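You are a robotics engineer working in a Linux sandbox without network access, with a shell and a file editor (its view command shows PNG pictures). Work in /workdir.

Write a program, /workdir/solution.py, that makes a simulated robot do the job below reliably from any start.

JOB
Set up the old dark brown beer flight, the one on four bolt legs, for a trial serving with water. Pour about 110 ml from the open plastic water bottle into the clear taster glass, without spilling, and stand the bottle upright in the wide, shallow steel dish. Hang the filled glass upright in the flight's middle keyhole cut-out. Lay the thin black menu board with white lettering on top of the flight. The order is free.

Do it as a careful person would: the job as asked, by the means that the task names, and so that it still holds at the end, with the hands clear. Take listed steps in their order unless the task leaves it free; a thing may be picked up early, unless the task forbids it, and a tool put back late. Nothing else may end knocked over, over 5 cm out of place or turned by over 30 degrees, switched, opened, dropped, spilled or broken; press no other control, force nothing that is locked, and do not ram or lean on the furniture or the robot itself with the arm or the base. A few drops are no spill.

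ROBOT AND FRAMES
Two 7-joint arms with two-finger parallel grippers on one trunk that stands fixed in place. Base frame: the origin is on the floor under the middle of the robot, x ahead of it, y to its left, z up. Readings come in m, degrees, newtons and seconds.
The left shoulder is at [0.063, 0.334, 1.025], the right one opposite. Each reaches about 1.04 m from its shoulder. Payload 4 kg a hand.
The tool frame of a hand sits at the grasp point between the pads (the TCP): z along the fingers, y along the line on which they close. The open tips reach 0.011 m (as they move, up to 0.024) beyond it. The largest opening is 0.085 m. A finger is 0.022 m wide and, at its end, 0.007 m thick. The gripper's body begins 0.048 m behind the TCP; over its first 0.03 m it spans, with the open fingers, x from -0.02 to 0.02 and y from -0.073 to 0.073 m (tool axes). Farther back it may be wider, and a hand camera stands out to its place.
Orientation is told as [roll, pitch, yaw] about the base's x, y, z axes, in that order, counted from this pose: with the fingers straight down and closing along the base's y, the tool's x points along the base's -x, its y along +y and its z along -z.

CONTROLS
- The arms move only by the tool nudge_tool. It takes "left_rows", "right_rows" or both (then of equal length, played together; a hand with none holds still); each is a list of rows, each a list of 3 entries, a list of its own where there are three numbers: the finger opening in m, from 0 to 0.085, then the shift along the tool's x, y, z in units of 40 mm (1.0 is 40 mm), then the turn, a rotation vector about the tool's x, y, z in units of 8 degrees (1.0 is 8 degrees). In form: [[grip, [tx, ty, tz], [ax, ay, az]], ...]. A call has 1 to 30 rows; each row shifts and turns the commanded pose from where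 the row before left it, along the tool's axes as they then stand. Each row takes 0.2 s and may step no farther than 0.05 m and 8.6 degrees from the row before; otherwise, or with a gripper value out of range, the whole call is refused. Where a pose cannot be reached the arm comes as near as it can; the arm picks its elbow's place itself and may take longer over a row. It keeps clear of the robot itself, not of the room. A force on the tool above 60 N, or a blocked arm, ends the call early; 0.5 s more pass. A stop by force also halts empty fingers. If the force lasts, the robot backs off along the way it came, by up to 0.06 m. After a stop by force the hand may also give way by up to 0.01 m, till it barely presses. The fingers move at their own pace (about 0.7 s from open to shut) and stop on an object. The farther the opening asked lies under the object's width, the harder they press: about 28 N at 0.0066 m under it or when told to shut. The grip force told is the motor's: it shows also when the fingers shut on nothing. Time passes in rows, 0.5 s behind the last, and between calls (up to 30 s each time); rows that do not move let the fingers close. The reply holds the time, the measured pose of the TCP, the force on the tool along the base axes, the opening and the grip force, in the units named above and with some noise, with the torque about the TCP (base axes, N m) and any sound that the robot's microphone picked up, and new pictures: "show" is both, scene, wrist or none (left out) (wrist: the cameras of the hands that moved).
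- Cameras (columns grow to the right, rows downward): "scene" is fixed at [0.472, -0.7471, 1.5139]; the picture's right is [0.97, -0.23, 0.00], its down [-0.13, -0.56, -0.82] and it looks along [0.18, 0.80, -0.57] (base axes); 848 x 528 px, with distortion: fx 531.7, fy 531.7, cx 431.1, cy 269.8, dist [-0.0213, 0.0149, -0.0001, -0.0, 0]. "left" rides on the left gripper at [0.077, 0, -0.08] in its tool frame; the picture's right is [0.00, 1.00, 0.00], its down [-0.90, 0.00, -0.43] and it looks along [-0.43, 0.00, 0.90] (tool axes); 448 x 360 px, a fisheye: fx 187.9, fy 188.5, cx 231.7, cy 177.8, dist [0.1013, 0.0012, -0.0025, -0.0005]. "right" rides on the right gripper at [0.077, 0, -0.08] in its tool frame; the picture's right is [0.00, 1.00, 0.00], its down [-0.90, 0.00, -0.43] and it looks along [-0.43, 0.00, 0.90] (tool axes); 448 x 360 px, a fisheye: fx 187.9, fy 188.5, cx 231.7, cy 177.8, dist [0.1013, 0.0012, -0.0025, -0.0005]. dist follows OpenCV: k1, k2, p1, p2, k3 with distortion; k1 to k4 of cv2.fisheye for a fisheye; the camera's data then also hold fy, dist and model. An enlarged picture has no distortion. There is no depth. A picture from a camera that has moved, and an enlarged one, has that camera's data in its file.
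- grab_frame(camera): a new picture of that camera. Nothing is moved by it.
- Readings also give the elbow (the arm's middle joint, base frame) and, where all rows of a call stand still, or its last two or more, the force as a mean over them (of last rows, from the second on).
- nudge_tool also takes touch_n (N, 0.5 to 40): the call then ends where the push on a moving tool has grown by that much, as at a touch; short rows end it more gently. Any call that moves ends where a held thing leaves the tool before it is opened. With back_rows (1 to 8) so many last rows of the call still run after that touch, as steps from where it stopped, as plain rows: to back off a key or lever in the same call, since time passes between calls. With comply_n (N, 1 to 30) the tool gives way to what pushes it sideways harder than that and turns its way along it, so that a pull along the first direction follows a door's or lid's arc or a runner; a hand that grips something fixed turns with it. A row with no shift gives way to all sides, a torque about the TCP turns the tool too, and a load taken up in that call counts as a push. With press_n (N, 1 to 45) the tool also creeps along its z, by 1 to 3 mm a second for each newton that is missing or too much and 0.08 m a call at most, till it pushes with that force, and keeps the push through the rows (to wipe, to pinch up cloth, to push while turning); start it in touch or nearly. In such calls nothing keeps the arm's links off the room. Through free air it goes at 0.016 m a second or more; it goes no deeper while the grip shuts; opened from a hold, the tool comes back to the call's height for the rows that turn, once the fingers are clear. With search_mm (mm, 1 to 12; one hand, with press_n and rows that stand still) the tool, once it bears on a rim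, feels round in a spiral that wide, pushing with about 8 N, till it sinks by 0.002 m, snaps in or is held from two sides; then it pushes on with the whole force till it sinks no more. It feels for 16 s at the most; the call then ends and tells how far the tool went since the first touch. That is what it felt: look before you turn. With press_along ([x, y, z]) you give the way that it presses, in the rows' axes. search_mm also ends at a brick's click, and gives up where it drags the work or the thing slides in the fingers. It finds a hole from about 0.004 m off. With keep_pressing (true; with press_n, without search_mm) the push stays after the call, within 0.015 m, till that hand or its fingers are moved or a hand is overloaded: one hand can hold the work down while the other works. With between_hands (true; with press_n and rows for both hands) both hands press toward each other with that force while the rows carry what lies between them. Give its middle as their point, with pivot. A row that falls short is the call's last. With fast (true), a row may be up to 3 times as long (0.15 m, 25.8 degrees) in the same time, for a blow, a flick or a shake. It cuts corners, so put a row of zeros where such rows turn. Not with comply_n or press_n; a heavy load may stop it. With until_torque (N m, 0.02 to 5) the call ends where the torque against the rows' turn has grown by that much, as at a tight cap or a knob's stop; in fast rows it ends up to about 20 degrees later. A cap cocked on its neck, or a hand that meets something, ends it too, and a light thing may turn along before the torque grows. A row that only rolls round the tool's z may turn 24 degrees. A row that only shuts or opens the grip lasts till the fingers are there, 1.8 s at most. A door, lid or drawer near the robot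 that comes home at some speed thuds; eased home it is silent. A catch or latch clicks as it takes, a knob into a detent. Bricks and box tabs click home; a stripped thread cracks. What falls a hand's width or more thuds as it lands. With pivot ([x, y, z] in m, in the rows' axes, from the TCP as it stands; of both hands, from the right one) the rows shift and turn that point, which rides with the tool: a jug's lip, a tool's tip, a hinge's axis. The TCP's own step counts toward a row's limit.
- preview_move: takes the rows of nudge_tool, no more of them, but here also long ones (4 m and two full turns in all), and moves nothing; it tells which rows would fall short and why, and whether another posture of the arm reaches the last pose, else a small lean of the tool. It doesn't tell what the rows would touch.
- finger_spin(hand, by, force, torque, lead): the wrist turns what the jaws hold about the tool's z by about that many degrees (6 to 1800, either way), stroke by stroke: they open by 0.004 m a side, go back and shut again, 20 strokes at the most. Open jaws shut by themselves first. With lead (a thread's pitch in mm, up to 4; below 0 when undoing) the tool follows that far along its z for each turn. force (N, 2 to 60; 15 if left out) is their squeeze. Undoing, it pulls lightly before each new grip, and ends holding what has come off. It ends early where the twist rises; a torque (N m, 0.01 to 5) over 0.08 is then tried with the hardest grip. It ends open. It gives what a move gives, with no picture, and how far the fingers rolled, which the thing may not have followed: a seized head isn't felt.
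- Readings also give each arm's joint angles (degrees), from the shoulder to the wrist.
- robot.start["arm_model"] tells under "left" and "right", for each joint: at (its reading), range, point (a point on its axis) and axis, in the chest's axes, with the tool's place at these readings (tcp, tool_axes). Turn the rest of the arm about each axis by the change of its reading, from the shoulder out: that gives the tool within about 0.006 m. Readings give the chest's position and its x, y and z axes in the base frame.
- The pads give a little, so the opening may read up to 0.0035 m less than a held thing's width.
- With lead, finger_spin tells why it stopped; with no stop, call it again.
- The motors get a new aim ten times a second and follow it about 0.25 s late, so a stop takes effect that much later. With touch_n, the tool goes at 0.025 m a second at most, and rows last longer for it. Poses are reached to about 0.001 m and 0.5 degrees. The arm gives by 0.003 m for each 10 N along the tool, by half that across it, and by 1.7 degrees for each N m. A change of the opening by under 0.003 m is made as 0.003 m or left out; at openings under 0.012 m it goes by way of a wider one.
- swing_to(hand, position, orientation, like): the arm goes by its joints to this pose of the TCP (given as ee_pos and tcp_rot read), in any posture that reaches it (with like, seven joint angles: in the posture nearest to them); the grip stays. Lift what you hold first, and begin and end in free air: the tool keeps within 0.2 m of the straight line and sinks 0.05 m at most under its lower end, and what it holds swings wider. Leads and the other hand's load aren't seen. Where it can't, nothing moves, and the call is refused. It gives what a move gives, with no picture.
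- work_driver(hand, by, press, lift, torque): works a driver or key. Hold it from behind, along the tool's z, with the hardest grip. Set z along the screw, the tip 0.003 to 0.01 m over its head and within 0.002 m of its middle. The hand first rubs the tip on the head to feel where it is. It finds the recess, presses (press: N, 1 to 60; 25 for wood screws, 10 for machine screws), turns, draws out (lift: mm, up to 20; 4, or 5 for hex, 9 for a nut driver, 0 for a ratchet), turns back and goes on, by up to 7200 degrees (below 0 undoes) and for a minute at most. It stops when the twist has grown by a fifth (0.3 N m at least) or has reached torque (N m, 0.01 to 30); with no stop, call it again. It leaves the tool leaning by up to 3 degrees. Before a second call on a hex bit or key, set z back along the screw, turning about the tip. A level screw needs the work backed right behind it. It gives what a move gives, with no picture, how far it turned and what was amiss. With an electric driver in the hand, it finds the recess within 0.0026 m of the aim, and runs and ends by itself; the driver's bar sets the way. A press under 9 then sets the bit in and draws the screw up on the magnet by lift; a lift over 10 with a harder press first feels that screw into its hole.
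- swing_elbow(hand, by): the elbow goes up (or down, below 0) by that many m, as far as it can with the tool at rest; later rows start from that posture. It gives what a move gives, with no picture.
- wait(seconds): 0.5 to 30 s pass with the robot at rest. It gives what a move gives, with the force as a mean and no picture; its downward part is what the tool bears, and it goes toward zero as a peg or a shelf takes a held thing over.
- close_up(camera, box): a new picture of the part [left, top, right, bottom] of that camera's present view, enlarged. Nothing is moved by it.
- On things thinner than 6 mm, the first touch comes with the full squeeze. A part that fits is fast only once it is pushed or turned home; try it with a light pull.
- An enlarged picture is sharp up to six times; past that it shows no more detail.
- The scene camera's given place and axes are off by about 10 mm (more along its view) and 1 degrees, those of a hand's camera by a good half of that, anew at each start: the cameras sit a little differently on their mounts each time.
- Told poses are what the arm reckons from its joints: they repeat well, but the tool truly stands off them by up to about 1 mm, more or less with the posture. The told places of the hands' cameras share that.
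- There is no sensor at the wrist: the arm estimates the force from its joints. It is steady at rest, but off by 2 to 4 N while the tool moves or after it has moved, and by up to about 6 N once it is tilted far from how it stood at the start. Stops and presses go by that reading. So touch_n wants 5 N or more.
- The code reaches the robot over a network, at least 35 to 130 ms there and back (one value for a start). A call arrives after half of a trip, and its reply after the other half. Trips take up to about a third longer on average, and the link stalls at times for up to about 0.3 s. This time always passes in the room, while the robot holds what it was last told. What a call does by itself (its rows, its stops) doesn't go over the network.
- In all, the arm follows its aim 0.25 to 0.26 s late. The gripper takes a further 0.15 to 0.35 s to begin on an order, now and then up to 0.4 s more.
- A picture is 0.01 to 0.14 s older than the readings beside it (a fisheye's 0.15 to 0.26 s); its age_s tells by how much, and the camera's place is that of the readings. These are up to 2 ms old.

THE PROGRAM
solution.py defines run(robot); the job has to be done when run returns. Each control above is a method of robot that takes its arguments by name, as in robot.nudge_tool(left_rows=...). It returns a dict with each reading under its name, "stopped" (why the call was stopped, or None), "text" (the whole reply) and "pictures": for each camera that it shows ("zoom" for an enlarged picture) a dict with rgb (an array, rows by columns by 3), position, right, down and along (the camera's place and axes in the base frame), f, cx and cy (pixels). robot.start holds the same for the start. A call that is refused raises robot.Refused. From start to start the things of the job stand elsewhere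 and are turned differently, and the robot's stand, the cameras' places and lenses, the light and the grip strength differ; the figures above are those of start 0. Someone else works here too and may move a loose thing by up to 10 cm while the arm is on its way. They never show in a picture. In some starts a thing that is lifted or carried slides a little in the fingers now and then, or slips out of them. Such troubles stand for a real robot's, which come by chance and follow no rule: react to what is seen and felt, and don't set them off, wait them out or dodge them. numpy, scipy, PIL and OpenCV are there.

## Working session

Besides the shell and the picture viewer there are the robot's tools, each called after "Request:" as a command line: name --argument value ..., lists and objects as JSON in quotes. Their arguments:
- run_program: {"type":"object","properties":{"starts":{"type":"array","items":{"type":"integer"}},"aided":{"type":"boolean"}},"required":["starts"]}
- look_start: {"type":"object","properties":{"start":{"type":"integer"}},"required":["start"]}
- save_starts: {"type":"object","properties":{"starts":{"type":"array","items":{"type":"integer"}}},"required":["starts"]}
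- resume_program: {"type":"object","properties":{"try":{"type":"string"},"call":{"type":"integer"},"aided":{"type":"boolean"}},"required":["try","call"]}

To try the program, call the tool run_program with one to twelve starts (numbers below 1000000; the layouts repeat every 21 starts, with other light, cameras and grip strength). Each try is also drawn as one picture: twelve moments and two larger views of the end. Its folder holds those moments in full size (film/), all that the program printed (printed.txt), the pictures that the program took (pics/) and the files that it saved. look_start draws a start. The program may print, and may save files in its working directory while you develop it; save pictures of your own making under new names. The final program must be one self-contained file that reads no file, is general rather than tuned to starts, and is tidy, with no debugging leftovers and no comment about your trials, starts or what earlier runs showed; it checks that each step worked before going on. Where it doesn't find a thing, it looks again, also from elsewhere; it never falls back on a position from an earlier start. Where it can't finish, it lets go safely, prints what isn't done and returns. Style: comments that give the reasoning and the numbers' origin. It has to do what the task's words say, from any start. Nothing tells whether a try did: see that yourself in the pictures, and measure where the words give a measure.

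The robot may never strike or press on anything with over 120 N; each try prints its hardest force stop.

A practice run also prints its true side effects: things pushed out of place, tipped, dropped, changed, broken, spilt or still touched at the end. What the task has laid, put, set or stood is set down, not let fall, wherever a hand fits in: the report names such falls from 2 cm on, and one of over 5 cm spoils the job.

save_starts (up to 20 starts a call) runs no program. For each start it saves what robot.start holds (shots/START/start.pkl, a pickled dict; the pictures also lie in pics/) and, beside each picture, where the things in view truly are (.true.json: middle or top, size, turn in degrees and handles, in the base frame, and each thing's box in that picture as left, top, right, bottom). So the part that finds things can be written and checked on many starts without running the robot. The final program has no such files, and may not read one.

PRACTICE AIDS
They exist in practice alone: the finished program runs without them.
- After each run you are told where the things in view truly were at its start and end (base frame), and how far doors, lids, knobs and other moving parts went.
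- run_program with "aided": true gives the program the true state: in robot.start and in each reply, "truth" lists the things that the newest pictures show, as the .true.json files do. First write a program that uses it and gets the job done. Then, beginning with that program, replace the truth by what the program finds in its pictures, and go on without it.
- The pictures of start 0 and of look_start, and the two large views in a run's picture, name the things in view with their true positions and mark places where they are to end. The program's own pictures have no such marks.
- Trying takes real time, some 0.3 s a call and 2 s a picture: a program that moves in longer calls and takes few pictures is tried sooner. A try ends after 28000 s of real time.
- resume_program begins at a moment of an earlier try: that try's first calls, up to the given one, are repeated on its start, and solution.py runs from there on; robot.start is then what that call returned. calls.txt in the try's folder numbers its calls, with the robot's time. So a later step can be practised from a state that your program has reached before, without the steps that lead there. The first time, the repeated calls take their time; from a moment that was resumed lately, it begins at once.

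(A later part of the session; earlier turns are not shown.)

```bash
cd /workdir; cat src/p4_job.py
```

```text
# --------------------------------------------------------------------------
# The water in the glass
# --------------------------------------------------------------------------

class Gauge:
    """Reads the water's height on the glass's inner wall.

    Brightness misleads, as the water bends the plank's edges into level lines. But the
    surface is more teal than the water under it and the empty glass above it.
    """

    HEIGHTS = np.arange(0.008, 0.1, 0.0004)

    def __init__(self, pose, view):
        self.pose, self.match = pose, match(GLASS, pose[None], [view])[0]
        around = np.r_[-70:71:2, 110:251:2]  # from the camera's side: the near wall, then the far one
        radius = np.interp(self.HEIGHTS, *np.transpose(GLASS.bore))
        facing = azimuth_of(place(view.pose) - place(pose))
        self.wall = place(pose) + circle(radius[:, None], self.HEIGHTS[:, None], facing + around)
        self.inward = np.sign(np.cos(np.radians(around)))  # the surface shows above its near edge, under its far one
        self.before = self.steps(view)

    def steps(self, view):
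        """On the unrolled wall: how much more teal it gets toward where the surface would be."""
        teal = view.sample(view.log, view.project(self.wall)) @ [-1, 0.5, 0.5]
        return gaussian_filter(teal, (3, 0), order=(1, 0)) * self.inward

    @staticmethod
    def volume(height):
        """Millilitres in the bore, a cut-off cone, up to a height."""
        floor, a = GLASS.bore[0]
        b = np.interp(height, *np.transpose(GLASS.bore))
        return 1e6 * np.pi / 3 * max(height - floor, 0) * (a * a + a * b + b * b)

    def read(self, view):
        """Millilitres, or None if no waterline shows."""
        if match(GLASS, self.pose[None], [view])[0] < 0.5 * self.match:
            raise Trouble("the glass has moved")
        steps = self.steps(view)
        line = np.maximum(np.minimum(steps, steps - self.before), 0).mean(1)  # steps that are there, and new
        note('gauge %.1f peak %.1f match %.2f' % (self.volume(self.HEIGHTS[line.argmax()]), (line.max() - np.median(line)) * 1e4, match(GLASS, self.pose[None], [view])[0] / self.match), thing=GLASS, pose=None, views=[view])
        # Grain and drops give up to 0.0006, a waterline 0.0015 or more.
        return self.volume(self.HEIGHTS[line.argmax()]) if line.max() - np.median(line) > 0.0009 else None


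# --------------------------------------------------------------------------
# The job
# --------------------------------------------------------------------------

PORTION = 110      # ml
HOVER = 0.31       # m over the bench: a swing may sink 0.05, and the bottle stands 0.213 tall
BENCH_FRONT = 0.4  # m: the bench begins at or before this x
OFFCUT = 0.02      # m: the height of the wood that the menu board lies on
DISH_FLOOR = 0.015
MOVED = 0.13       # m: someone may move a thing by 0.1
WORKPLACE = (0.32, -0.48), (0.97, 0.42)  # the corners of the bench's part that the hands can reach
MAST = block(frame(-0.05 * X), (0, 0), 0, 2, 0.06)  # it stands on the trunk, between the shoulders
SEAT = frame((FLIGHT.keyhole_x, 0, 0.049))  # the glass in the flight's frame, its taper bearing in the keyhole
THINGS = FLIGHT, DISH, BOTTLE, BOARD, GLASS  # in the order of finding: the glass is the faintest
LET_GO = {GLASS: OPEN, BOTTLE: OPEN, BOARD: 0.062}  # the opening that frees each thing
LEAST_MATCH = {GLASS: 0.4, BOTTLE: 0.4, DISH: 0.5, BOARD: 0.8, FLIGHT: 0.35}

# The left hand's poses for the first look (position, azimuth, pitch); the right one's are mirrored.
SURVEY = [((0.45, 0.22, 1.22), 20, 72), ((0.65, 0.13, 1.2), -10, 70),
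          ((0.53, 0.14, 1.2), -50, 48), ((0.47, 0.14, 1.19), -5, 48)]
PARKED = (0.42, 0.34, 1.22), 0, 65

# The furniture around the flight, in its frame: (x from, to), (y from, to), (foot, top).
FURNITURE = [((-0.135, 0.22), (0.275, 0.42), (0.25, 0.36)),   # work light
             ((-0.09, 0.09), (-0.67, -0.335), (0, 0.125)),    # oak flight
             ((0.155, 0.45), (-0.3, 0.23), (0, 0.17)),        # toolbox
             ((0.065, 0.1), (-0.33, 0.25), (0, 0.04)),        # rail
             ((0.2, 0.5), (0.3, 0.4), (0, 0.8))]              # side panel

# The bottle's tilt, its lip's height over the glass's rim, and how far the lip stays short of the
# glass's middle. The hand turns on the spot beside the glass, and the lip comes down as fast as the
# bottle's foot swings clear of the plank. The last 8 mm are for the stream, which curves forward.
POUR_PATH = np.array([(0, 0.21, 0.116), (20, 0.19, 0.079), (45, 0.145, 0.04), (60, 0.095, 0.022),
                      (70, 0.057, 0.008), (77, 0.035, 0.008), (83, 0.025, 0.008), (95, 0.025, 0.008)])
READY = 70  # by the bottle's shape, water up to its shoulder starts to run at 73 degrees


class Job:
    def __init__(self, robot):
        self.readings = dict(robot.start)
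        self.mounts = np.zeros((2, 6))
        self.left = Arm(robot, "left", self.readings, self.mounts[0])
        self.right = Arm(robot, "right", self.readings, self.mounts[1])
        self.bench = None
        self.at = {}        # where each thing was last seen standing
        self.lost = set()   # things that have to be searched for
        self.furniture, self.offcut = [], []
        self.water = 0.0
        self.retries = 0    # of the present step

    def other(self, arm):
        return self.right if arm is self.left else self.left

    def choose(self, cost, what):
        """The number of the cheapest candidate. Retries shuffle the near ties, so as to try other ways."""
        note('%s: %d of %d, cost %.1f' % (what, np.isfinite(cost).sum(), len(cost), cost.min()))
        if not np.isfinite(cost.min()):
            raise Trouble(f"there is no clear way to {what}")
        return int((cost + self.retries * np.random.default_rng(self.retries).random(len(cost))).argmin())

    def thing_blocks(self, without=()):
        blocks = []
        for thing, pose in self.at.items():
            if thing in without or thing in (self.left.thing, self.right.thing):
                continue
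            if thing is BOTTLE:  # its body, and its neck
                blocks += [block(pose, (0, 0), 0, 0.16, 0.032), block(pose, (0, 0), 0, thing.height, 0.023)]
            elif is_toppled(pose):
                blocks.append(block(frame(middle_of(thing, pose)), (0, 0), -0.03, 0.04, 0.06))
            elif isinstance(thing, Round):
                blocks.append(block(pose, (0, 0), 0, thing.height, thing.half[0]))
            else:
                blocks.append(block(pose, thing.half, 0, thing.height))
        return blocks

    def room(self, without=()):
        """All that stands in the room."""
        bench = block(frame(self.bench * Z), (0.4, 1), -0.5, 0, middle=(0.7, 0))
        offcut = [] if BOARD in without else self.offcut
        return np.array([bench, MAST] + self.furniture + offcut + self.thing_blocks(without))

    def blocks(self, arm, without=()):
        """All that the arm has to keep clear of."""
        return np.r_[self.room(without), self.other(arm).blocks()]

    def hovering(self, tools):
        return raised(tools, np.maximum(self.bench + HOVER - place(tools)[..., 2], 0))

    # ---- finding things

    def levels(self, thing):
        """The heights at which a thing's foot can rest."""
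        higher = {BOARD: (OFFCUT, FLIGHT.height), BOTTLE: (DISH_FLOOR,), GLASS: (place(SEAT)[2],)}
        return self.bench + np.array([0, *higher.get(thing, ())])

    def is_over(self, pose, support, spot, reach):
        return support in self.at and np.linalg.norm((place(pose) - place(self.at[support] @ spot))[:2]) < reach

    def plausible(self, thing, pose):
        """The bottle stands higher only in the dish, and the glass only in its keyhole."""
        higher = place(pose)[2] > self.bench + 0.008 and not is_toppled(pose)
        if thing is BOTTLE:
            return higher == self.is_over(pose, DISH, frame(), DISH.half[0])
        if thing is GLASS and higher:
            return self.is_over(pose, FLIGHT, SEAT, 0.015)
        if thing is GLASS:  # keyholes, the bottle and the dish are round too, but it cannot stand inside them
            core = carried(pose[None], np.array([[0, 0, 0.03, 0.01]]))
            return clearance(core, self.room(without=(GLASS, BOARD))).min() > 0
        return True

    def best_fit(self, thing, views, reach=None):
        """The thing's likeliest pose and its score: anywhere, or within reach of its last place."""
        by_colour = thing in (BOTTLE, BOARD, FLIGHT)
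        if thing is FLIGHT and reach:
            # Its colour tells it from the oak flight, but from the side a sheen hides that. And as
            # its keyholes repeat, the places one keyhole to the left and right always have to compete.
            by_colour, reach = False, MOVED
        area = WORKPLACE if reach is None else middle_of(thing, self.at[thing])[:2] + [[-reach], [reach]]
        # It takes views from several sides to tell a thing's height and lean.
        rests = [self.at[thing]] if len(views) == 1 else list(frame(np.outer(self.levels(thing), Z)))
        if thing is GLASS and len(views) > 1 and self.retries:  # after a slip it may lie on its side
            rests.append(raised(TOPPLED_GLASS.rest, self.bench))
        found = []
        for rest in rests:
            shape = TOPPLED_GLASS if thing is GLASS and is_toppled(rest) else thing
            found += search(shape, views, *area, rest, lambda pose: self.plausible(thing, pose), by_colour)
        middle = frame((*np.mean(area, 0), self.bench))
        pose, score = max(found, key=lambda entry: entry[1], default=(middle, 0))
        if thing is BOARD and len(views) > 1:  # after a slip it may lean on something
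            leaning, better = refine(BOARD, pose, views, range(6), steps=(0.008, 0.004, 0.002, 0.001, 0.0004))
            if better > 1.12 * score and lean_of(leaning) > 3:
                pose, score = leaning, better
        note('detect %s at %.3f: %.2f / %.2f' % (thing.name, place(pose)[2], score, max([0] + [s for p, s in found if gap(p, pose)[0] > 0.006])), thing=thing, pose=pose, views=views)
        return pose, score

    def record(self, thing, pose):
        """Notes a sure sighting."""
        self.at[thing] = pose
        self.lost.discard(thing)
        if thing is BOARD and not self.offcut and abs(place(pose)[2] - self.bench - OFFCUT) < 0.005:
            self.offcut = [block(pose, (0.02, 0.1), -OFFCUT, 0)]
        if thing is FLIGHT and not self.furniture:
            self.furniture = [block(pose, (np.ptp(x) / 2, np.ptp(y) / 2), *z, middle=(np.mean(x), np.mean(y)))
                              for x, y, z in FURNITURE]

    def survey(self):
        """Both hands look over the bench from above everything on it; on a retry from farther back."""
        arms = self.left, self.right
        for arm in arms:
            arm.set_opening(OPEN)
        views, tools = [arm.look((100, 80, 364, 300)) for arm in arms], [arm.pose for arm in arms]
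        for number, ((x, y, z), azimuth, pitch) in enumerate(SURVEY):
            for arm in arms:
                goal = aimed((x - 0.015 * (self.retries % 5), arm.sign * y, z), arm.sign * azimuth, pitch)
                if number == 0:  # elbow up and camera ahead, which leaves the wrist room to roll
                    arm.swing(goal, (10, 0, 0, 80, 10, 85, -45))
                else:
                    arm.go(goal)
            views += [arm.look((100, 20, 364, 240)) for arm in arms]
        self.bench = calibrate(views, tools, self.mounts)
        note('bench %.4f' % self.bench, mounts=self.mounts)
        self.lost = set(THINGS)
        for thing in THINGS:
            self.at[thing], score = self.best_fit(thing, views)
            if score > LEAST_MATCH[thing]:
                self.record(thing, self.at[thing])

    def lookouts(self, thing):
        """Tool poses high over the bench from which the camera has the thing in view, and their costs."""
        middle = place(self.at[thing])[:2]
        azimuth, pitch, back = combinations(range(-120, 121, 20), (30, 45, 60), (0.1, 0.18, 0.26))
        tools = aimed(np.r_[middle, self.bench + HOVER] - circle(back, 0, azimuth), azimuth, pitch)
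        sight = apply(inverse(tools @ self.left.camera), np.array([[*middle, self.bench + thing.height]]))[:, 0]
        # The fingers fill the picture's lower part, so the thing is best 10 degrees above its middle.
        above = np.degrees(np.arctan2(-sight[:, 1], sight[:, 2]))
        return tools, ((above - 10) / 12) ** 2 + 3 * back

    def sight_lines(self, tools, thing, points):
        """Thin spheres from each tool's camera to the thing's points: eight before each, three from it on."""
        eyes = place(tools @ self.left.camera)[:, None, None]
        lines = eyes + np.linspace(0.2, 1.2, 11)[:, None] * (apply(self.at[thing], points)[:, None] - eyes)
        return np.concatenate([lines, np.full(lines.shape[:3] + (1,), 0.008)], 3)

    def find(self, thing):
        """Looks for a lost thing around its last place, with a free hand.

        In one view chance edges can pass for a clear thing, so it takes three from different sides.
        """
        arm = self.left if self.left.thing is None else self.right
        self.park(self.other(arm))
        self.withdraw(arm)
        tools, cost = self.lookouts(thing)
        blocks = self.blocks(arm)
        lines = self.sight_lines(tools, thing, circle(0.07, thing.height / 2, np.arange(0, 360, 45)))
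        cost += 6 * (clearance(lines[:, :, :8], self.blocks(arm, without=(thing,))).min(2) < 0).mean(1)
        near, wide = [], []
        for _ in range(5):
            joints, swing = arm.rate_swing(tools, blocks)
            best = self.choose(cost + swing, f"look for the {thing.name}")
            arm.swing(tools[best], joints[best])
            near.append(arm.look(arm.box_around(thing, self.at[thing], MOVED)))
            wide.append(arm.look())
            cost += 6 * (gap(tools @ arm.camera, tools[best] @ arm.camera)[0] < 0.17)
            if len(near) >= 3:
                pose, score = self.best_fit(thing, near, MOVED)
                if score > LEAST_MATCH[thing]:
                    self.record(thing, pose)
                    return
        self.at[thing] = self.best_fit(thing, wide)[0]  # only a guess, around which the next search begins
        raise Trouble(f"the {thing.name} does not show from any side")

    def look_again(self, thing, arm):
        """Takes a close look at a thing and gives its fit. If it is no longer where it was, the step starts over."""
        before = self.at[thing]
        view = arm.look(arm.box_around(thing, before, 0.025))
        pose, score = self.best_fit(thing, [view], 0.025)
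        if isinstance(thing, Round) and not is_toppled(pose):
            pose, score = settle(thing, pose, view)
        standing = raised(pose, place(before)[2] - place(pose)[2])
        distance, angle = gap(before, standing)
        note('again %s %.2f moved %.1f lift %.1f' % (thing.name, score, distance * 1e3, (place(pose) - place(before))[2] * 1e3))
< truncated lines 269-438 >
...t the best of the spots (its poses in the support's frame).

        The holding hand's camera is half blind, so the other hand looks at the support and
        the thing before it goes down.
        """
        thing, watcher = arm.thing, self.other(arm)
        best, tracks = self.carry(arm, self.at[support] @ spots, cost, over, leave)
        edge = circle(1, 0, np.arange(0, 360, 45)) * [*support.half, 0] + support.height * Z
        self.post_watcher(arm, np.zeros(1), tracks, slice(1), *self.lookouts(support), support, edge)
        self.check_grip(arm, watcher)
        spot = self.at[support] @ spots[best]
        arm.go(*raised(spot @ arm.grip, [over, 0.016]), pace=(0.008, 3))
        self.check_grip(arm, watcher)
        self.lower(arm, spot, sink, leave)
        self.look_again(thing, arm)
        self.park(watcher)

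    def put_aside(self, arm):
        """Sets a thing that could not be placed down again where it was taken, or on the bench near there."""
        x, y = combinations((0, -0.08, -0.16), (0, 0.08, -0.08))
        spots = frame(np.c_[x, y, 0 * x]) @ self.at[arm.thing]
        spots[1:] = frame(np.c_[place(spots)[1:, :2], np.full(len(x) - 1, self.bench)]) @ turn(Z, azimuth_of(spots[0, :3, 0]))
        usable = clearance(carried(raised(spots, 0.012), skin(arm.thing)), self.room()).min(1) > 0.008
        usable &= place(spots)[:, 0] > BENCH_FRONT + 0.06
        usable[0] = True
        best, _ = self.carry(arm, spots, np.where(usable, 30 * np.hypot(x, y), np.inf), over=0.03, leave=0.06)
        self.lower(arm, spots[best], sink=0.005, leave=0.06)

    # ---- the menu board

    def board_covers_keyhole(self):
        x, y, z = place(inverse(self.at[BOARD]) @ self.at[FLIGHT] @ frame((FLIGHT.keyhole_x, 0, FLIGHT.height)))
        beside = np.linalg.norm(np.maximum(np.abs([x, y]) - BOARD.half, 0))
        return abs(z) < 0.02 and beside < FLIGHT.keyhole_radius + 0.003

    def board_is_laid(self):
        """It lies level on the flight and leaves the middle keyhole free."""
        x, y, z = apply(inverse(self.at[FLIGHT]) @ self.at[BOARD], BOARD.rim[:, 0]).T
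        on_top = abs(z - FLIGHT.height).max() < 0.008 and abs(x).max() < 0.09 and abs(y).max() < 0.15
        return on_top and not self.board_covers_keyhole()

    def lay_board(self):
        """Pinches the board by its long edges and lays it on the strip behind the keyholes."""
        arm, width = self.left, 2 * BOARD.half[0]
        if arm.thing is None:
            if self.board_is_laid():
                return
            # The hand leans along the board, which keeps its camera over it and its wrist low.
            side, lean, offset = combinations((1, -1), (0, 12, 25), (0, 0.03, -0.03))
            # The tips end 5 mm under the board. Where it lies flat on something they bear on
            # that with about 15 N, and so still catch its 2 mm edges.
            reach = fingertip(width) * np.cos(np.radians(lean)) + 0.011 * np.sin(np.radians(lean))
            grips = aimed(np.c_[0 * side, side * offset, reach - 0.005], -90 * side, 90 - lean)
            cost = (25 - lean) / 5 + (0.03 - offset) / 0.03
            self.take(arm, BOARD, grips, cost, stops=(0.12, 0.05), opening=width + 0.024, width=width)
        # To reach far, the hand has to tip forward. Then the near finger comes down on the
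        # flight first, and the board settles from there: by 0.02 m at 30 degrees.
        half_turn, tip = combinations((0, 180), range(0, 33, 4))
        spots = frame(0.034 * X) @ turn(Y, -tip) @ turn(Z, half_turn)
        fingers = carried(spots @ arm.grip, hand_spheres(width))
        lowest = np.minimum((fingers[..., 2] - fingers[..., 3]).min(1), apply(spots, BOARD.rim[:, 0])[..., 2].min(1))
        spots = raised(spots, FLIGHT.height + 0.001 - lowest)
        self.put(arm, FLIGHT, spots, tip / 3, over=0.025, sink=0, leave=0.04)
        if not self.board_is_laid():
            raise Trouble("the menu board does not lie where it should")

    # ---- the bottle

    def take_bottle(self):
        # The pads lie just under the shoulder, high enough to pass over the flights beside it.
        azimuth, pitch, height = combinations(range(-45, 91, 7), (20, 30), (0.105, 0.122))
        grips = frame(axes=self.at[BOTTLE][:3, :3].T) @ aimed(np.outer(height, Z), azimuth, pitch)
        cost = (pitch - 20) / 5 + (height - 0.105) * 40 + (azimuth / 60) ** 2
        self.take(self.right, BOTTLE, grips, cost, stops=(0.16, 0.1, 0.06), opening=OPEN, width=0.062)

    def pouring(self, tilt, heading, hand):
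        """The tool's pose with the bottle tilted toward a heading; hand is the fingers' azimuth from it."""
        grip = self.right.grip
        height, short = (np.interp(tilt, POUR_PATH[:, 0], column) for column in POUR_PATH.T[1:])
        lip = frame((-short, 0, GLASS.height + height))
        bottle = lip @ turn(Y, tilt) @ frame((-0.011, 0, -BOTTLE.height))
        spin = turn(Z, hand - azimuth_of(np.cross(Z, grip[:3, 1])))
        return frame(place(self.at[GLASS])) @ turn(Z, heading) @ bottle @ spin @ grip

    def pour(self):
        """The right hand pours into the hanging glass, and the left one watches the level."""
        arm, watcher = self.right, self.left
        self.hang_glass()  # nothing to do, unless a look has shown it elsewhere
        if self.water > PORTION - 8:
            return
        if arm.thing is not None and place(arm.grip)[2] > 0.138:  # it has slid till the pads are on its shoulder
            self.put_aside(arm)
        if arm.thing is None:
            self.take_bottle()
        # The bottle tips mostly by a roll of the wrist, so the pads bear its weight by their shape.
        heading, hand = combinations(range(-180, 180, 15), (-85, -70, -55, 55, 70, 85))
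        route = [self.pouring(tilt, heading, hand) for tilt in POUR_PATH[:, 0]]
        lifted = raised(arm.aim, place(route[0][0])[2] - place(arm.aim)[2])
        body, room = arm.body(), self.room()
        cost, tracks = arm.rate_route([(way, body, room) for way in [lifted] + route], 2.0 * (abs(hand) < 60))
        self.choose(cost, "pour")
        # From 0.2 m away and 30 degrees above, the whole waterline shows under the rim.
        azimuth, back, height = combinations(range(-40, 41, 10), (0.15, 0.19), (0.08, 0.1, 0.14))
        spots = self.at[FLIGHT] @ SEAT @ aimed(circle(-back, height, azimuth), azimuth, 20)
        spot_cost = 20 * (abs(height - 0.1) + back - 0.15) + (azimuth / 15) ** 2
        wall = circle(0.018, 0.075, np.arange(0, 360, 45))
        best = self.post_watcher(arm, cost, tracks, slice(-3, None), spots, spot_cost, GLASS, wall)
        way = heading[best], hand[best]
        note('pour heading %.0f hand %.0f' % way)
        arm.go(lifted, self.pouring(0, *way))
        try:
            for start, end in ((0, 45), (45, READY), (READY, READY)):
                self.check_grip(arm, watcher)
                glass = self.look_again(GLASS, watcher)
                self.tip(way, start, end)
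            self.dose(way, glass)
        finally:
            if arm.holding:
                self.tip(way, lean_of(arm.aim @ inverse(arm.grip)), 0)

    def tip(self, way, start, end):
        """Tilts the bottle along the pouring path, easing in and out at 3 degrees a row at most."""
        shares = np.linspace(0, 1, 2 + int(abs(end - start) / 2))[1:]
        self.right.go(self.pouring(start, *way))
        self.right.trace([self.pouring(tilt, *way) for tilt in start + (end - start) * shares ** 2 * (3 - 2 * shares)])

    def dose(self, way, glass):
        """Tilts on in small steps while the left hand's camera, which sees the glass at that pose, reads the level."""
        arm, watcher = self.right, self.left
        box = watcher.box_around(GLASS, glass, 0.004)
        gauge = Gauge(glass, watcher.look(box))
        tilt = READY

        def measure():
            volume = gauge.read(watcher.look(box))
            self.water = self.water if volume is None else volume
            note('t %.2f tilt %.2f real %.2f water %.1f' % (self.readings['t'], tilt, lean_of(arm.pose @ inverse(arm.grip)), self.water))
            return self.readings["t"], self.water

        for _ in range(4):  # the pour, and top-ups if it falls short
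            record = [measure()]
            try:
                while True:
                    record.append(measure())
                    # The water sloshes by about 3 ml, so a line is laid through the last readings.
                    times, volumes = np.transpose(record[-4:])
                    flow, water = np.polyfit(times - times[-1], volumes, 1) if len(times) > 2 else (0, volumes[-1])
                    # From a picture to the end of the stream 0.5 s pass, and the next picture is 0.8 s away.
                    # A level that seems to sink is misread: then it is measured at rest.
                    if water + (0.5 + 0.4) * flow > PORTION or volumes[-1] < volumes[-2] - 10:
                        break
                    # At 89 degrees the bottle holds about 150 ml; if none has come by then, more tilt won't do.
                    if tilt >= (89 if self.water < 2 else POUR_PATH[-1, 0]):
                        raise Trouble("no more water arrives in the glass")
                    # A degree lets out 22 ml, which takes some seconds. The stream is let thin out
                    # to 2 ml/s toward the end, where a late stop then adds little.
                    wanted = 2 + (PORTION - water) / 10
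                    tilt += np.clip((wanted - flow) / 12, 0, 1)
                    arm.trace([self.pouring(tilt, *way)])
                    self.check_grip(arm)
            finally:  # whatever ends the pour, the stream is cut at once
                arm.trace([self.pouring(tilt - back, *way) for back in (4, 7)])
            arm.call("wait", seconds=2)
            measure()
            if self.water > PORTION - 5:
                return
            tilt -= 1
            self.tip(way, tilt - 6, tilt)

    def bottle_is_in_dish(self):
        return self.is_over(self.at[BOTTLE], DISH, frame(), 0.035)

    def stand_bottle(self):
        arm = self.right
        if arm.thing is None:
            if self.bottle_is_in_dish():
                return
            self.take_bottle()
        azimuth = np.arange(-45, 136, 10)
        spots = frame(DISH_FLOOR * Z) @ turn(Z, azimuth - azimuth_of(arm.grip[:3, 2]))
        cost = abs(azimuth - azimuth_of(arm.aim[:3, 2])) / 90
        self.put(arm, DISH, spots, cost, over=0.065, sink=0.005, leave=0.08)
        if not self.bottle_is_in_dish():
            raise Trouble("the bottle does not stand in the dish")

    # ---- the glass

    def glass_is_hung(self):
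        return np.linalg.norm(place(self.at[GLASS]) - place(self.at[FLIGHT] @ SEAT)) < 0.012

    def hang_glass(self):
        """Holds the glass just under its rim and lowers it into the keyhole from above."""
        arm, sunk = self.left, FLIGHT.height - place(SEAT)[2]
        if arm.thing is None:
            if self.glass_is_hung():
                return
            if self.board_covers_keyhole():
                raise Trouble("the menu board covers the keyhole")
            if is_toppled(self.at[GLASS]):  # its own x points down, so the hand comes from above
                axes, (azimuth, pitch) = np.eye(3), combinations(range(-20, 21, 10), range(3, 41, 8))
            else:
                axes, (azimuth, pitch) = self.at[GLASS][:3, :3].T, combinations(range(-120, 76, 10), (25, 35, 45))
            # As low as it can be with the fingertips 7 mm over the plank when the glass hangs.
            below = 0.011 * np.cos(np.radians(pitch)) + fingertip(0.064) * np.sin(np.radians(pitch))
            grips = frame(axes=axes) @ aimed(np.outer(sunk + 0.007 + below, Z), azimuth, pitch)
            cost = abs(pitch - 30) / 10 + ((azimuth + 20) / 70) ** 2
            self.take(arm, GLASS, grips, cost, stops=(0.12, 0.06), opening=OPEN, width=0.063)
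        azimuth = np.arange(-80, 41, 10)
        spots = SEAT @ turn(Z, azimuth - azimuth_of(arm.grip[:3, 2]))
        cost = abs(azimuth - azimuth_of(arm.aim[:3, 2])) / 90
        self.put(arm, FLIGHT, spots, cost, over=sunk + 0.03, sink=0.002, leave=0.08)
        if not self.glass_is_hung():
            raise Trouble("the glass does not hang in the middle keyhole")

    # ---- the whole

    def recover(self):
        """After a trouble: notices what has slipped out, and looks for what is lost."""
        for arm in (self.left, self.right):
            if arm.thing is not None and not arm.holding:
                self.lost.add(arm.thing)
                self.release(arm)
        if self.retries in (4, 8) and self.bench is not None:  # start afresh, with a new look and a new grip
            self.free_hands()
            for arm in (self.left, self.right):
                self.park(arm)
            self.survey()
        for thing in THINGS:
            if thing in self.lost:
                self.find(thing)

    def attempt(self, what, *parts):
        """Each step begins from what is held and seen, so after a trouble it can simply be run again."""
        for self.retries in range(12):
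            try:
                for part in parts:
                    part()
                return True
            except Trouble as trouble:
                print(f"Trouble while trying to {what}: {trouble}.")
        return False

    def free_hands(self):
        for arm in (self.left, self.right):
            if arm.holding:
                self.put_aside(arm)
            elif arm.thing is not None:
                self.release(arm)
        if self.bench is not None:  # before that is known, the hands have not come down
            for arm in (self.left, self.right):
                self.withdraw(arm)

    def run(self):
        """The board goes first, as the hand that lays it passes over the keyholes."""
        look, hang, pour = "look over the bench", "hang the glass", "pour the water"
        steps = [(look, self.survey, None), ("lay the menu board on the flight", self.lay_board, look),
                 (hang, self.hang_glass, look), (pour, self.pour, hang),
                 ("stand the bottle in the dish", self.stand_bottle, pour)]
        undone = [what for what, _, _ in steps]
        for what, step, needed in 2 * steps:  # in a second round, what was in the way may have gone
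            if what in undone and needed not in undone:
                if self.attempt(what, self.recover, step):
                    undone.remove(what)
                elif not self.attempt("free the hands", self.free_hands):
                    break
        if not self.attempt("free the hands", self.free_hands):
            undone.append("free the hands")
        print("Not done: " + "; ".join(undone) + "." if undone else f"Done, with {self.water:.0f} ml in the glass.")


def run(robot):
    Job(robot).run()
```

Request:
run_program --starts '[15,2,13,14,10,5,18]' --aided true

```text
start 15: the program ran to its end; ended at 499 s after 200 calls; force stops 0; side effects: none; picture: runs/032_start15/film.png
truly, at the start (base frame, m): water bottle middle [0.682, -0.069, 0.966], turned 143.0 degrees; taster glass middle [0.634, 0.091, 0.913], turned 77.0 degrees; steel parts dish middle [0.453, -0.035, 0.881], turned 80.0 degrees; old beer flight second keyhole top [0.752, 0.2, 0.906], turned -90.0 degrees; menu board middle [0.55, 0.28, 0.881], turned -90.0 degrees; old beer flight middle [0.783, 0.2, 0.959], turned -90.0 degrees; cherry offcut middle [0.55, 0.28, 0.87], turned -90.0 degrees; lid middle [0.5, -0.33, 0.866], turned -90.0 degrees
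truly, at the end (base frame, m): water bottle middle [0.682, -0.069, 0.966], turned 143.0 degrees; taster glass middle [0.634, 0.091, 0.913], turned 77.0 degrees; steel parts dish middle [0.453, -0.035, 0.881], turned 80.0 degrees; old beer flight second keyhole top [0.752, 0.2, 0.906], turned -90.0 degrees; menu board middle [0.452, 0.25, 0.861], turned -88.0 degrees; old beer flight middle [0.783, 0.2, 0.959], turned -90.0 degrees; cherry offcut middle [0.55, 0.28, 0.87], turned -90.0 degrees; top tool drawer middle [0.602, 0.169, 0.713], slid to 0.0 (shut 0.0, open 0.36); grimy carriage bolt middle [0.727, 0.334, 0.917], turned -90.0 degrees; small-headed carriage bolt middle [0.725, 0.067, 0.917], turned -90.0 degrees; lid middle [0.5, -0.33, 0.866], turned -90.0 degrees; grimy carriage bolt middle [0.843, 0.333, 0.917], turned -90.0 degrees; grimy carriage bolt middle [0.841, 0.075, 0.917], turned -90.0 degrees; oak flight board middle [0.78, -0.3, 0.975], turned -90.0 degrees
truly, parts that move: second toolbox latch turns from 0 (shut) to 80 (open) degrees: -0 at the start, -0 to -0 on the way, -0 at the end; first toolbox latch turns from 0 (shut) to 80 (open) degrees: -0 at the start, -0 to -0 on the way, -0 at the end; top tool drawer slides from 0 (shut) to 360 (open) mm: 0 at the start, 0 to 0 on the way, 0 at the end; middle tool drawer slides from 0 (shut) to 360 (open) mm: 0 at the start, 0 to 0 on the way, 0 at the end

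start 2: the program ran to its end; ended at 464 s after 185 calls; force stops 0; side effects: none; picture: runs/032_start2/film.png
truly, at the start (base frame, m): water bottle middle [0.813, -0.141, 0.966], turned 91.0 degrees; taster glass middle [0.485, 0.066, 0.913], turned -23.0 degrees; steel parts dish middle [0.518, -0.195, 0.881], turned -113.0 degrees; old beer flight second keyhole top [0.802, 0.1, 0.906], turned -90.0 degrees; menu board middle [0.6, 0.18, 0.881], turned -90.0 degrees; old beer flight middle [0.833, 0.1, 0.959], turned -90.0 degrees; cherry offcut middle [0.6, 0.18, 0.87], turned -90.0 degrees
truly, at the end (base frame, m): water bottle middle [0.813, -0.141, 0.966], turned 91.0 degrees; taster glass middle [0.485, 0.066, 0.913], turned -23.0 degrees; steel parts dish middle [0.518, -0.195, 0.881], turned -113.0 degrees; old beer flight second keyhole top [0.802, 0.1, 0.906], turned -90.0 degrees; menu board middle [0.503, 0.238, 0.861], turned -91.0 degrees; old beer flight middle [0.833, 0.1, 0.959], turned -90.0 degrees; cherry offcut middle [0.6, 0.18, 0.87], turned -90.0 degrees; grimy carriage bolt middle [0.777, 0.234, 0.917], turned -90.0 degrees; top tool drawer middle [0.652, 0.069, 0.713], slid to 0.0 (shut 0.0, open 0.36); work light button middle [0.71, 0.418, 1.153], slid to -0.0 (shut 0.0, open 0.002); lid middle [0.55, -0.43, 0.866], turned -90.0 degrees; grimy carriage bolt middle [0.893, 0.233, 0.917], turned -90.0 degrees; small-headed carriage bolt middle [0.775, -0.033, 0.917], turned -90.0 degrees
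truly, parts that move: work light button slides from 0 (shut) to 2 (open) mm: -0 at the start, -0 to -0 on the way, -0 at the end; first toolbox latch turns from 0 (shut) to 80 (open) degrees: -0 at the start, -0 to -0 on the way, -0 at the end; second toolbox latch turns from 0 (shut) to 80 (open) degrees: -0 at the start, -0 to -0 on the way, -0 at the end; top tool drawer slides from 0 (shut) to 360 (open) mm: 0 at the start, 0 to 0 on the way, 0 at the end; middle tool drawer slides from 0 (shut) to 360 (open) mm: 0 at the start, 0 to 0 on the way, 0 at the end

start 13: the program ran to its end; ended at 509 s after 230 calls; force stops 0; side effects: glass tipped; picture: runs/032_start13/film.png
truly, at the start (base frame, m): water bottle middle [0.769, -0.117, 0.966], turned 104.0 degrees; taster glass middle [0.49, 0.013, 0.913], turned 24.0 degrees; steel parts dish middle [0.534, -0.153, 0.881], turned -100.0 degrees; old beer flight second keyhole top [0.752, 0.15, 0.906], turned -90.0 degrees; menu board middle [0.55, 0.23, 0.881], turned -90.0 degrees; old beer flight middle [0.783, 0.15, 0.959], turned -90.0 degrees; cherry offcut middle [0.55, 0.23, 0.87], turned -90.0 degrees; lid middle [0.5, -0.38, 0.866], turned -90.0 degrees; grimy carriage bolt middle [0.727, 0.284, 0.917], turned -90.0 degrees
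truly, at the end (base frame, m): water bottle middle [0.769, -0.117, 0.966], turned 104.0 degrees; taster glass middle [0.598, -0.059, 0.887], turned -82.0 degrees; steel parts dish middle [0.534, -0.153, 0.881], turned -100.0 degrees; old beer flight second keyhole top [0.752, 0.15, 0.906], turned -90.0 degrees; menu board middle [0.55, 0.23, 0.881], turned -90.0 degrees; old beer flight middle [0.783, 0.15, 0.959], turned -90.0 degrees; cherry offcut middle [0.55, 0.23, 0.87], turned -90.0 degrees; lid middle [0.5, -0.38, 0.866], turned -90.0 degrees; small-headed carriage bolt middle [0.725, 0.017, 0.917], turned -90.0 degrees; grimy carriage bolt middle [0.727, 0.284, 0.917], turned -90.0 degrees; oak flight board middle [0.78, -0.35, 0.975], turned -90.0 degrees
truly, parts that move: first toolbox latch turns from 0 (shut) to 80 (open) degrees: -0 at the start, -0 to -0 on the way, -0 at the end; second toolbox latch turns from 0 (shut) to 80 (open) degrees: -0 at the start, -0 to -0 on the way, -0 at the end; toolbox handle turns from 0 (shut) to 90 (open) degrees: -0 at the start, -0 to -0 on the way, -0 at the end; top tool drawer slides from 0 (shut) to 360 (open) mm: 0 at the start, 0 to 0 on the way, 0 at the end
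Trouble while trying to hang the glass: hook.
Trouble while trying to hang the glass: there is no clear way to take the glass.
Trouble while trying to hang the glass: there is no clear way to take the glass.
Trouble while trying to hang the glass: there is no clear way to take the glass.
Trouble while trying to hang the glass: there is no clear way to take the glass.
Trouble while trying to hang the glass: there is no clear way to take the glass.
Trouble while trying to hang the glass: there is no clear way to take the glass.
Trouble while trying to hang the glass: there is no clear way to take the glass.
Trouble while trying to hang the glass: there is no clear way to take the glass.
Trouble while trying to hang the glass: there is no clear way to take the glass.
Trouble while trying to hang the glass: there is no clear way to take the glass.
Trouble while trying to hang the glass: there is no clear way to take the glass.
Trouble while trying to hang the glass: there is no clear way to take the glass.
Trouble while trying to hang the glass: there is no clear way to take the glass.
Trouble while trying to hang the glass: there is no clear way to take the glass.
Trouble while trying to hang the glass: there is no clear way to take the glass.
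Trouble while trying to hang the glass: there is no clear way to take the glass.
Trouble while trying to hang the glass: there is no clear way to take the glass.
Trouble while trying to hang the glass: there is no clear way to take the glass.
Trouble while trying to hang the glass: there is no clear way to take the glass.
Trouble while trying to hang the glass: there is no clear way to take the glass.
Trouble while trying to hang the glass: there is no clear way to take the glass.
Trouble while trying to hang the glass: there is no clear way to take the glass.
Trouble while trying to hang the glass: there is no clear way to take the glass.
Not done: hang the glass; pour the water; stand the bottle in the dish.

start 14: the program ran to its end; ended at 432 s after 194 calls; force stops 0; side effects: glass tipped; picture: runs/032_start14/film.png
truly, at the start (base frame, m): water bottle middle [0.764, -0.024, 0.966], turned 177.0 degrees; taster glass middle [0.504, 0.041, 0.913], turned 138.0 degrees; steel parts dish middle [0.537, -0.151, 0.881], turned -120.0 degrees; old beer flight second keyhole top [0.752, 0.2, 0.906], turned -90.0 degrees; menu board middle [0.55, 0.28, 0.881], turned -90.0 degrees; old beer flight middle [0.783, 0.2, 0.959], turned -90.0 degrees; lid middle [0.5, -0.33, 0.866], turned -90.0 degrees; cherry offcut middle [0.55, 0.28, 0.87], turned -90.0 degrees
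truly, at the end (base frame, m): water bottle middle [0.764, -0.024, 0.966], turned 177.0 degrees; taster glass middle [0.642, 0.07, 0.887], turned -125.0 degrees; steel parts dish middle [0.537, -0.152, 0.881], turned -120.0 degrees; old beer flight second keyhole top [0.752, 0.2, 0.906], turned -90.0 degrees; menu board middle [0.55, 0.28, 0.881], turned -90.0 degrees; old beer flight middle [0.783, 0.2, 0.959], turned -90.0 degrees; lid middle [0.5, -0.33, 0.866], turned -90.0 degrees; cherry offcut middle [0.55, 0.28, 0.87], turned -90.0 degrees; small-headed carriage bolt middle [0.725, 0.067, 0.917], turned -90.0 degrees; oak flight board middle [0.78, -0.3, 0.975], turned -90.0 degrees; grimy carriage bolt middle [0.727, 0.334, 0.917], turned -90.0 degrees
truly, parts that move: second toolbox latch turns from 0 (shut) to 80 (open) degrees: -0 at the start, -0 to -0 on the way, -0 at the end; first toolbox latch turns from 0 (shut) to 80 (open) degrees: -0 at the start, -0 to -0 on the way, -0 at the end; top tool drawer slides from 0 (shut) to 360 (open) mm: 0 at the start, 0 to 0 on the way, 0 at the end
Trouble while trying to hang the glass: hook.
Trouble while trying to hang the glass: there is no clear way to take the glass.
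Trouble while trying to hang the glass: there is no clear way to take the glass.
Trouble while trying to hang the glass: there is no clear way to take the glass.
Trouble while trying to hang the glass: there is no clear way to take the glass.
Trouble while trying to hang the glass: there is no clear way to take the glass.
Trouble while trying to hang the glass: there is no clear way to take the glass.
Trouble while trying to hang the glass: there is no clear way to take the glass.
Trouble while trying to hang the glass: there is no clear way to take the glass.
Trouble while trying to hang the glass: there is no clear way to take the glass.
Trouble while trying to hang the glass: there is no clear way to take the glass.
Trouble while trying to hang the glass: there is no clear way to take the glass.
Trouble while trying to hang the glass: there is no clear way to take the glass.
Trouble while trying to hang the glass: there is no clear way to take the glass.
Trouble while trying to hang the glass: there is no clear way to take the glass.
Trouble while trying to hang the glass: there is no clear way to take the glass.
Trouble while trying to hang the glass: there is no clear way to take the glass.
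Trouble while trying to hang the glass: there is no clear way to take the glass.
Trouble while trying to hang the glass: there is no clear way to take the glass.
Trouble while trying to hang the glass: there is no clear way to take the glass.
Trouble while trying to hang the glass: there is no clear way to take the glass.
Trouble while trying to hang the glass: there is no clear way to take the glass.
Trouble while trying to hang the glass: there is no clear way to take the glass.
Trouble while trying to hang the glass: there is no clear way to take the glass.
Not done: hang the glass; pour the water; stand the bottle in the dish.

start 10: the program ran to its end; ended at 433 s after 196 calls; force stops 0; side effects: glass tipped; picture: runs/032_start10/film.png
truly, at the start (base frame, m): water bottle middle [0.74, -0.054, 0.966], turned 108.0 degrees; taster glass middle [0.636, 0.016, 0.913], turned 158.0 degrees; steel parts dish middle [0.538, -0.247, 0.881], turned -41.0 degrees; old beer flight second keyhole top [0.802, 0.15, 0.906], turned -90.0 degrees; menu board middle [0.6, 0.23, 0.881], turned -90.0 degrees; old beer flight middle [0.833, 0.15, 0.959], turned -90.0 degrees; cherry offcut middle [0.6, 0.23, 0.87], turned -90.0 degrees; lid middle [0.55, -0.38, 0.866], turned -90.0 degrees
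truly, at the end (base frame, m): water bottle middle [0.74, -0.054, 0.966], turned 108.0 degrees; taster glass middle [0.722, 0.025, 0.887], turned -57.0 degrees; steel parts dish middle [0.538, -0.247, 0.881], turned -41.0 degrees; old beer flight second keyhole top [0.802, 0.15, 0.906], turned -90.0 degrees; menu board middle [0.6, 0.23, 0.881], turned -90.0 degrees; old beer flight middle [0.833, 0.15, 0.959], turned -90.0 degrees; cherry offcut middle [0.6, 0.23, 0.87], turned -90.0 degrees; lid middle [0.55, -0.38, 0.866], turned -90.0 degrees
truly, parts that move: first toolbox latch turns from 0 (shut) to 80 (open) degrees: -0 at the start, -0 to -0 on the way, -0 at the end; second toolbox latch turns from 0 (shut) to 80 (open) degrees: -0 at the start, -0 to -0 on the way, -0 at the end; top tool drawer slides from 0 (shut) to 360 (open) mm: 0 at the start, 0 to 0 on the way, 0 at the end; work light button slides from 0 (shut) to 2 (open) mm: -0 at the start, -0 to -0 on the way, -0 at the end
Trouble while trying to hang the glass: hook.
Trouble while trying to hang the glass: there is no clear way to take the glass.
Trouble while trying to hang the glass: there is no clear way to take the glass.
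Trouble while trying to hang the glass: there is no clear way to take the glass.
Trouble while trying to hang the glass: there is no clear way to take the glass.
Trouble while trying to hang the glass: there is no clear way to take the glass.
Trouble while trying to hang the glass: there is no clear way to take the glass.
Trouble while trying to hang the glass: there is no clear way to take the glass.
Trouble while trying to hang the glass: there is no clear way to take the glass.
Trouble while trying to hang the glass: there is no clear way to take the glass.
Trouble while trying to hang the glass: there is no clear way to take the glass.
Trouble while trying to hang the glass: there is no clear way to take the glass.
Trouble while trying to hang the glass: there is no clear way to take the glass.
Trouble while trying to hang the glass: there is no clear way to take the glass.
Trouble while trying to hang the glass: there is no clear way to take the glass.
Trouble while trying to hang the glass: there is no clear way to take the glass.
Trouble while trying to hang the glass: there is no clear way to take the glass.
Trouble while trying to hang the glass: there is no clear way to take the glass.
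Trouble while trying to hang the glass: there is no clear way to take the glass.
Trouble while trying to hang the glass: there is no clear way to take the glass.
Trouble while trying to hang the glass: there is no clear way to take the glass.
Trouble while trying to hang the glass: there is no clear way to take the glass.
Trouble while trying to hang the glass: there is no clear way to take the glass.
Trouble while trying to hang the glass: there is no clear way to take the glass.
Not done: hang the glass; pour the water; stand the bottle in the dish.

start 5: the program ran to its end; ended at 443 s after 198 calls; force stops 0; side effects: glass tipped; picture: runs/032_start5/film.png
truly, at the start (base frame, m): water bottle middle [0.81, -0.154, 0.966], turned -122.0 degrees; taster glass middle [0.505, -0.049, 0.913], turned 2.0 degrees; steel parts dish middle [0.479, -0.265, 0.881], turned 108.0 degrees; old beer flight second keyhole top [0.752, 0.1, 0.906], turned -90.0 degrees; menu board middle [0.55, 0.18, 0.881], turned -90.0 degrees; old beer flight middle [0.783, 0.1, 0.959], turned -90.0 degrees; cherry offcut middle [0.55, 0.18, 0.87], turned -90.0 degrees; work light button middle [0.66, 0.418, 1.153], slid to -0.0 (shut 0.0, open 0.002); lid middle [0.5, -0.43, 0.866], turned -90.0 degrees
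truly, at the end (base frame, m): water bottle middle [0.81, -0.154, 0.966], turned -122.0 degrees; taster glass middle [0.569, -0.166, 0.887], turned -109.0 degrees; steel parts dish middle [0.479, -0.265, 0.881], turned 108.0 degrees; old beer flight second keyhole top [0.752, 0.1, 0.906], turned -90.0 degrees; menu board middle [0.55, 0.18, 0.881], turned -90.0 degrees; old beer flight middle [0.783, 0.1, 0.959], turned -90.0 degrees; cherry offcut middle [0.55, 0.18, 0.87], turned -90.0 degrees; lid middle [0.5, -0.43, 0.866], turned -90.0 degrees; grimy carriage bolt middle [0.727, 0.235, 0.917], turned -90.0 degrees; small-headed carriage bolt middle [0.725, -0.033, 0.917], turned -90.0 degrees; oak flight board middle [0.78, -0.4, 0.975], turned -90.0 degrees
truly, parts that move: work light button slides from 0 (shut) to 2 (open) mm: -0 at the start, -0 to -0 on the way, -0 at the end; first toolbox latch turns from 0 (shut) to 80 (open) degrees: -0 at the start, -0 to -0 on the way, -0 at the end; second toolbox latch turns from 0 (shut) to 80 (open) degrees: -0 at the start, -0 to -0 on the way, -0 at the end; toolbox handle turns from 0 (shut) to 90 (open) degrees: -0 at the start, -0 to -0 on the way, -0 at the end; top tool drawer slides from 0 (shut) to 360 (open) mm: 0 at the start, 0 to 0 on the way, 0 at the end
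Trouble while trying to hang the glass: hook.
Trouble while trying to hang the glass: there is no clear way to take the glass.
Trouble while trying to hang the glass: there is no clear way to take the glass.
Trouble while trying to hang the glass: there is no clear way to take the glass.
Trouble while trying to hang the glass: there is no clear way to take the glass.
Trouble while trying to hang the glass: there is no clear way to take the glass.
Trouble while trying to hang the glass: there is no clear way to take the glass.
Trouble while trying to hang the glass: there is no clear way to take the glass.
Trouble while trying to hang the glass: there is no clear way to take the glass.
Trouble while trying to hang the glass: there is no clear way to take the glass.
Trouble while trying to hang the glass: there is no clear way to take the glass.
Trouble while trying to hang the glass: there is no clear way to take the glass.
Trouble while trying to hang the glass: there is no clear way to take the glass.
Trouble while trying to hang the glass: there is no clear way to take the glass.
Trouble while trying to hang the glass: there is no clear way to take the glass.
Trouble while trying to hang the glass: there is no clear way to take the glass.
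Trouble while trying to hang the glass: there is no clear way to take the glass.
Trouble while trying to hang the glass: there is no clear way to take the glass.
Trouble while trying to hang the glass: there is no clear way to take the glass.
Trouble while trying to hang the glass: there is no clear way to take the glass.
Trouble while trying to hang the glass: there is no clear way to take the glass.
Trouble while trying to hang the glass: there is no clear way to take the glass.
Trouble while trying to hang the glass: there is no clear way to take the glass.
Trouble while trying to hang the glass: there is no clear way to take the glass.
Not done: hang the glass; pour the water; stand the bottle in the dish.

start 18: the program ran to its end; ended at 208 s after 98 calls; force stops 0; side effects: none; picture: runs/032_start18/film.png
truly, at the start (base frame, m): water bottle middle [0.684, -0.118, 0.966], turned 91.0 degrees; taster glass middle [0.454, 0.128, 0.913], turned -177.0 degrees; steel parts dish middle [0.521, -0.243, 0.881], turned -158.0 degrees; old beer flight second keyhole top [0.752, 0.15, 0.906], turned -90.0 degrees; menu board middle [0.55, 0.23, 0.881], turned -90.0 degrees; old beer flight middle [0.783, 0.15, 0.959], turned -90.0 degrees; cherry offcut middle [0.55, 0.23, 0.87], turned -90.0 degrees; lid middle [0.5, -0.38, 0.866], turned -90.0 degrees
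truly, at the end (base frame, m): water bottle middle [0.684, -0.118, 0.966], turned 91.0 degrees; taster glass middle [0.751, 0.15, 0.963], turned -94.0 degrees; steel parts dish middle [0.521, -0.243, 0.881], turned -158.0 degrees; old beer flight second keyhole top [0.752, 0.149, 0.906], turned -90.0 degrees; menu board middle [0.55, 0.23, 0.881], turned -90.0 degrees; old beer flight middle [0.783, 0.15, 0.959], turned -90.0 degrees; small-headed carriage bolt middle [0.725, 0.017, 0.917], turned -90.0 degrees; grimy carriage bolt middle [0.841, 0.025, 0.917], turned -90.0 degrees; grimy carriage bolt middle [0.727, 0.284, 0.917], turned -90.0 degrees; cherry offcut middle [0.55, 0.23, 0.87], turned -90.0 degrees; grimy carriage bolt middle [0.843, 0.282, 0.917], turned -90.0 degrees; lid middle [0.5, -0.38, 0.866], turned -90.0 degrees; first toolbox latch middle [0.956, 0.212, 0.958], turned to -0.0 degrees (shut 0.0, open 80.0); second toolbox latch middle [0.956, -0.022, 0.958], turned to -0.0 degrees (shut 0.0, open 80.0); sandpaper strip middle [0.913, 0.008, 0.86], its own corners [[0.907, 0.069, 0.86], [0.88, -0.043, 0.86], [0.918, -0.052, 0.861], [0.946, 0.059, 0.86]], 100% lying open; toolbox handle middle [1.052, 0.095, 1.021], turned to -0.0 degrees (shut 0.0, open 90.0)
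truly, parts that move: first toolbox latch turns from 0 (shut) to 80 (open) degrees: -0 at the start, -0 to -0 on the way, -0 at the end; second toolbox latch turns from 0 (shut) to 80 (open) degrees: -0 at the start, -0 to -0 on the way, -0 at the end; top tool drawer slides from 0 (shut) to 360 (open) mm: 0 at the start, 0 to 0 on the way, 0 at the end; middle tool drawer slides from 0 (shut) to 360 (open) mm: 0 at the start, 0 to 0 on the way, 0 at the end; toolbox lid turns from 0 (shut) to 100 (open) degrees: -0 at the start, -0 to -0 on the way, -0 at the end; toolbox handle turns from 0 (shut) to 90 (open) degrees: -0 at the start, -0 to -0 on the way, -0 at the end
Trouble while trying to hang the glass: hook.
Trouble while trying to hang the glass: the glass has slid by 0.025 m in the fingers.
Done, with 0 ml in the glass.
```

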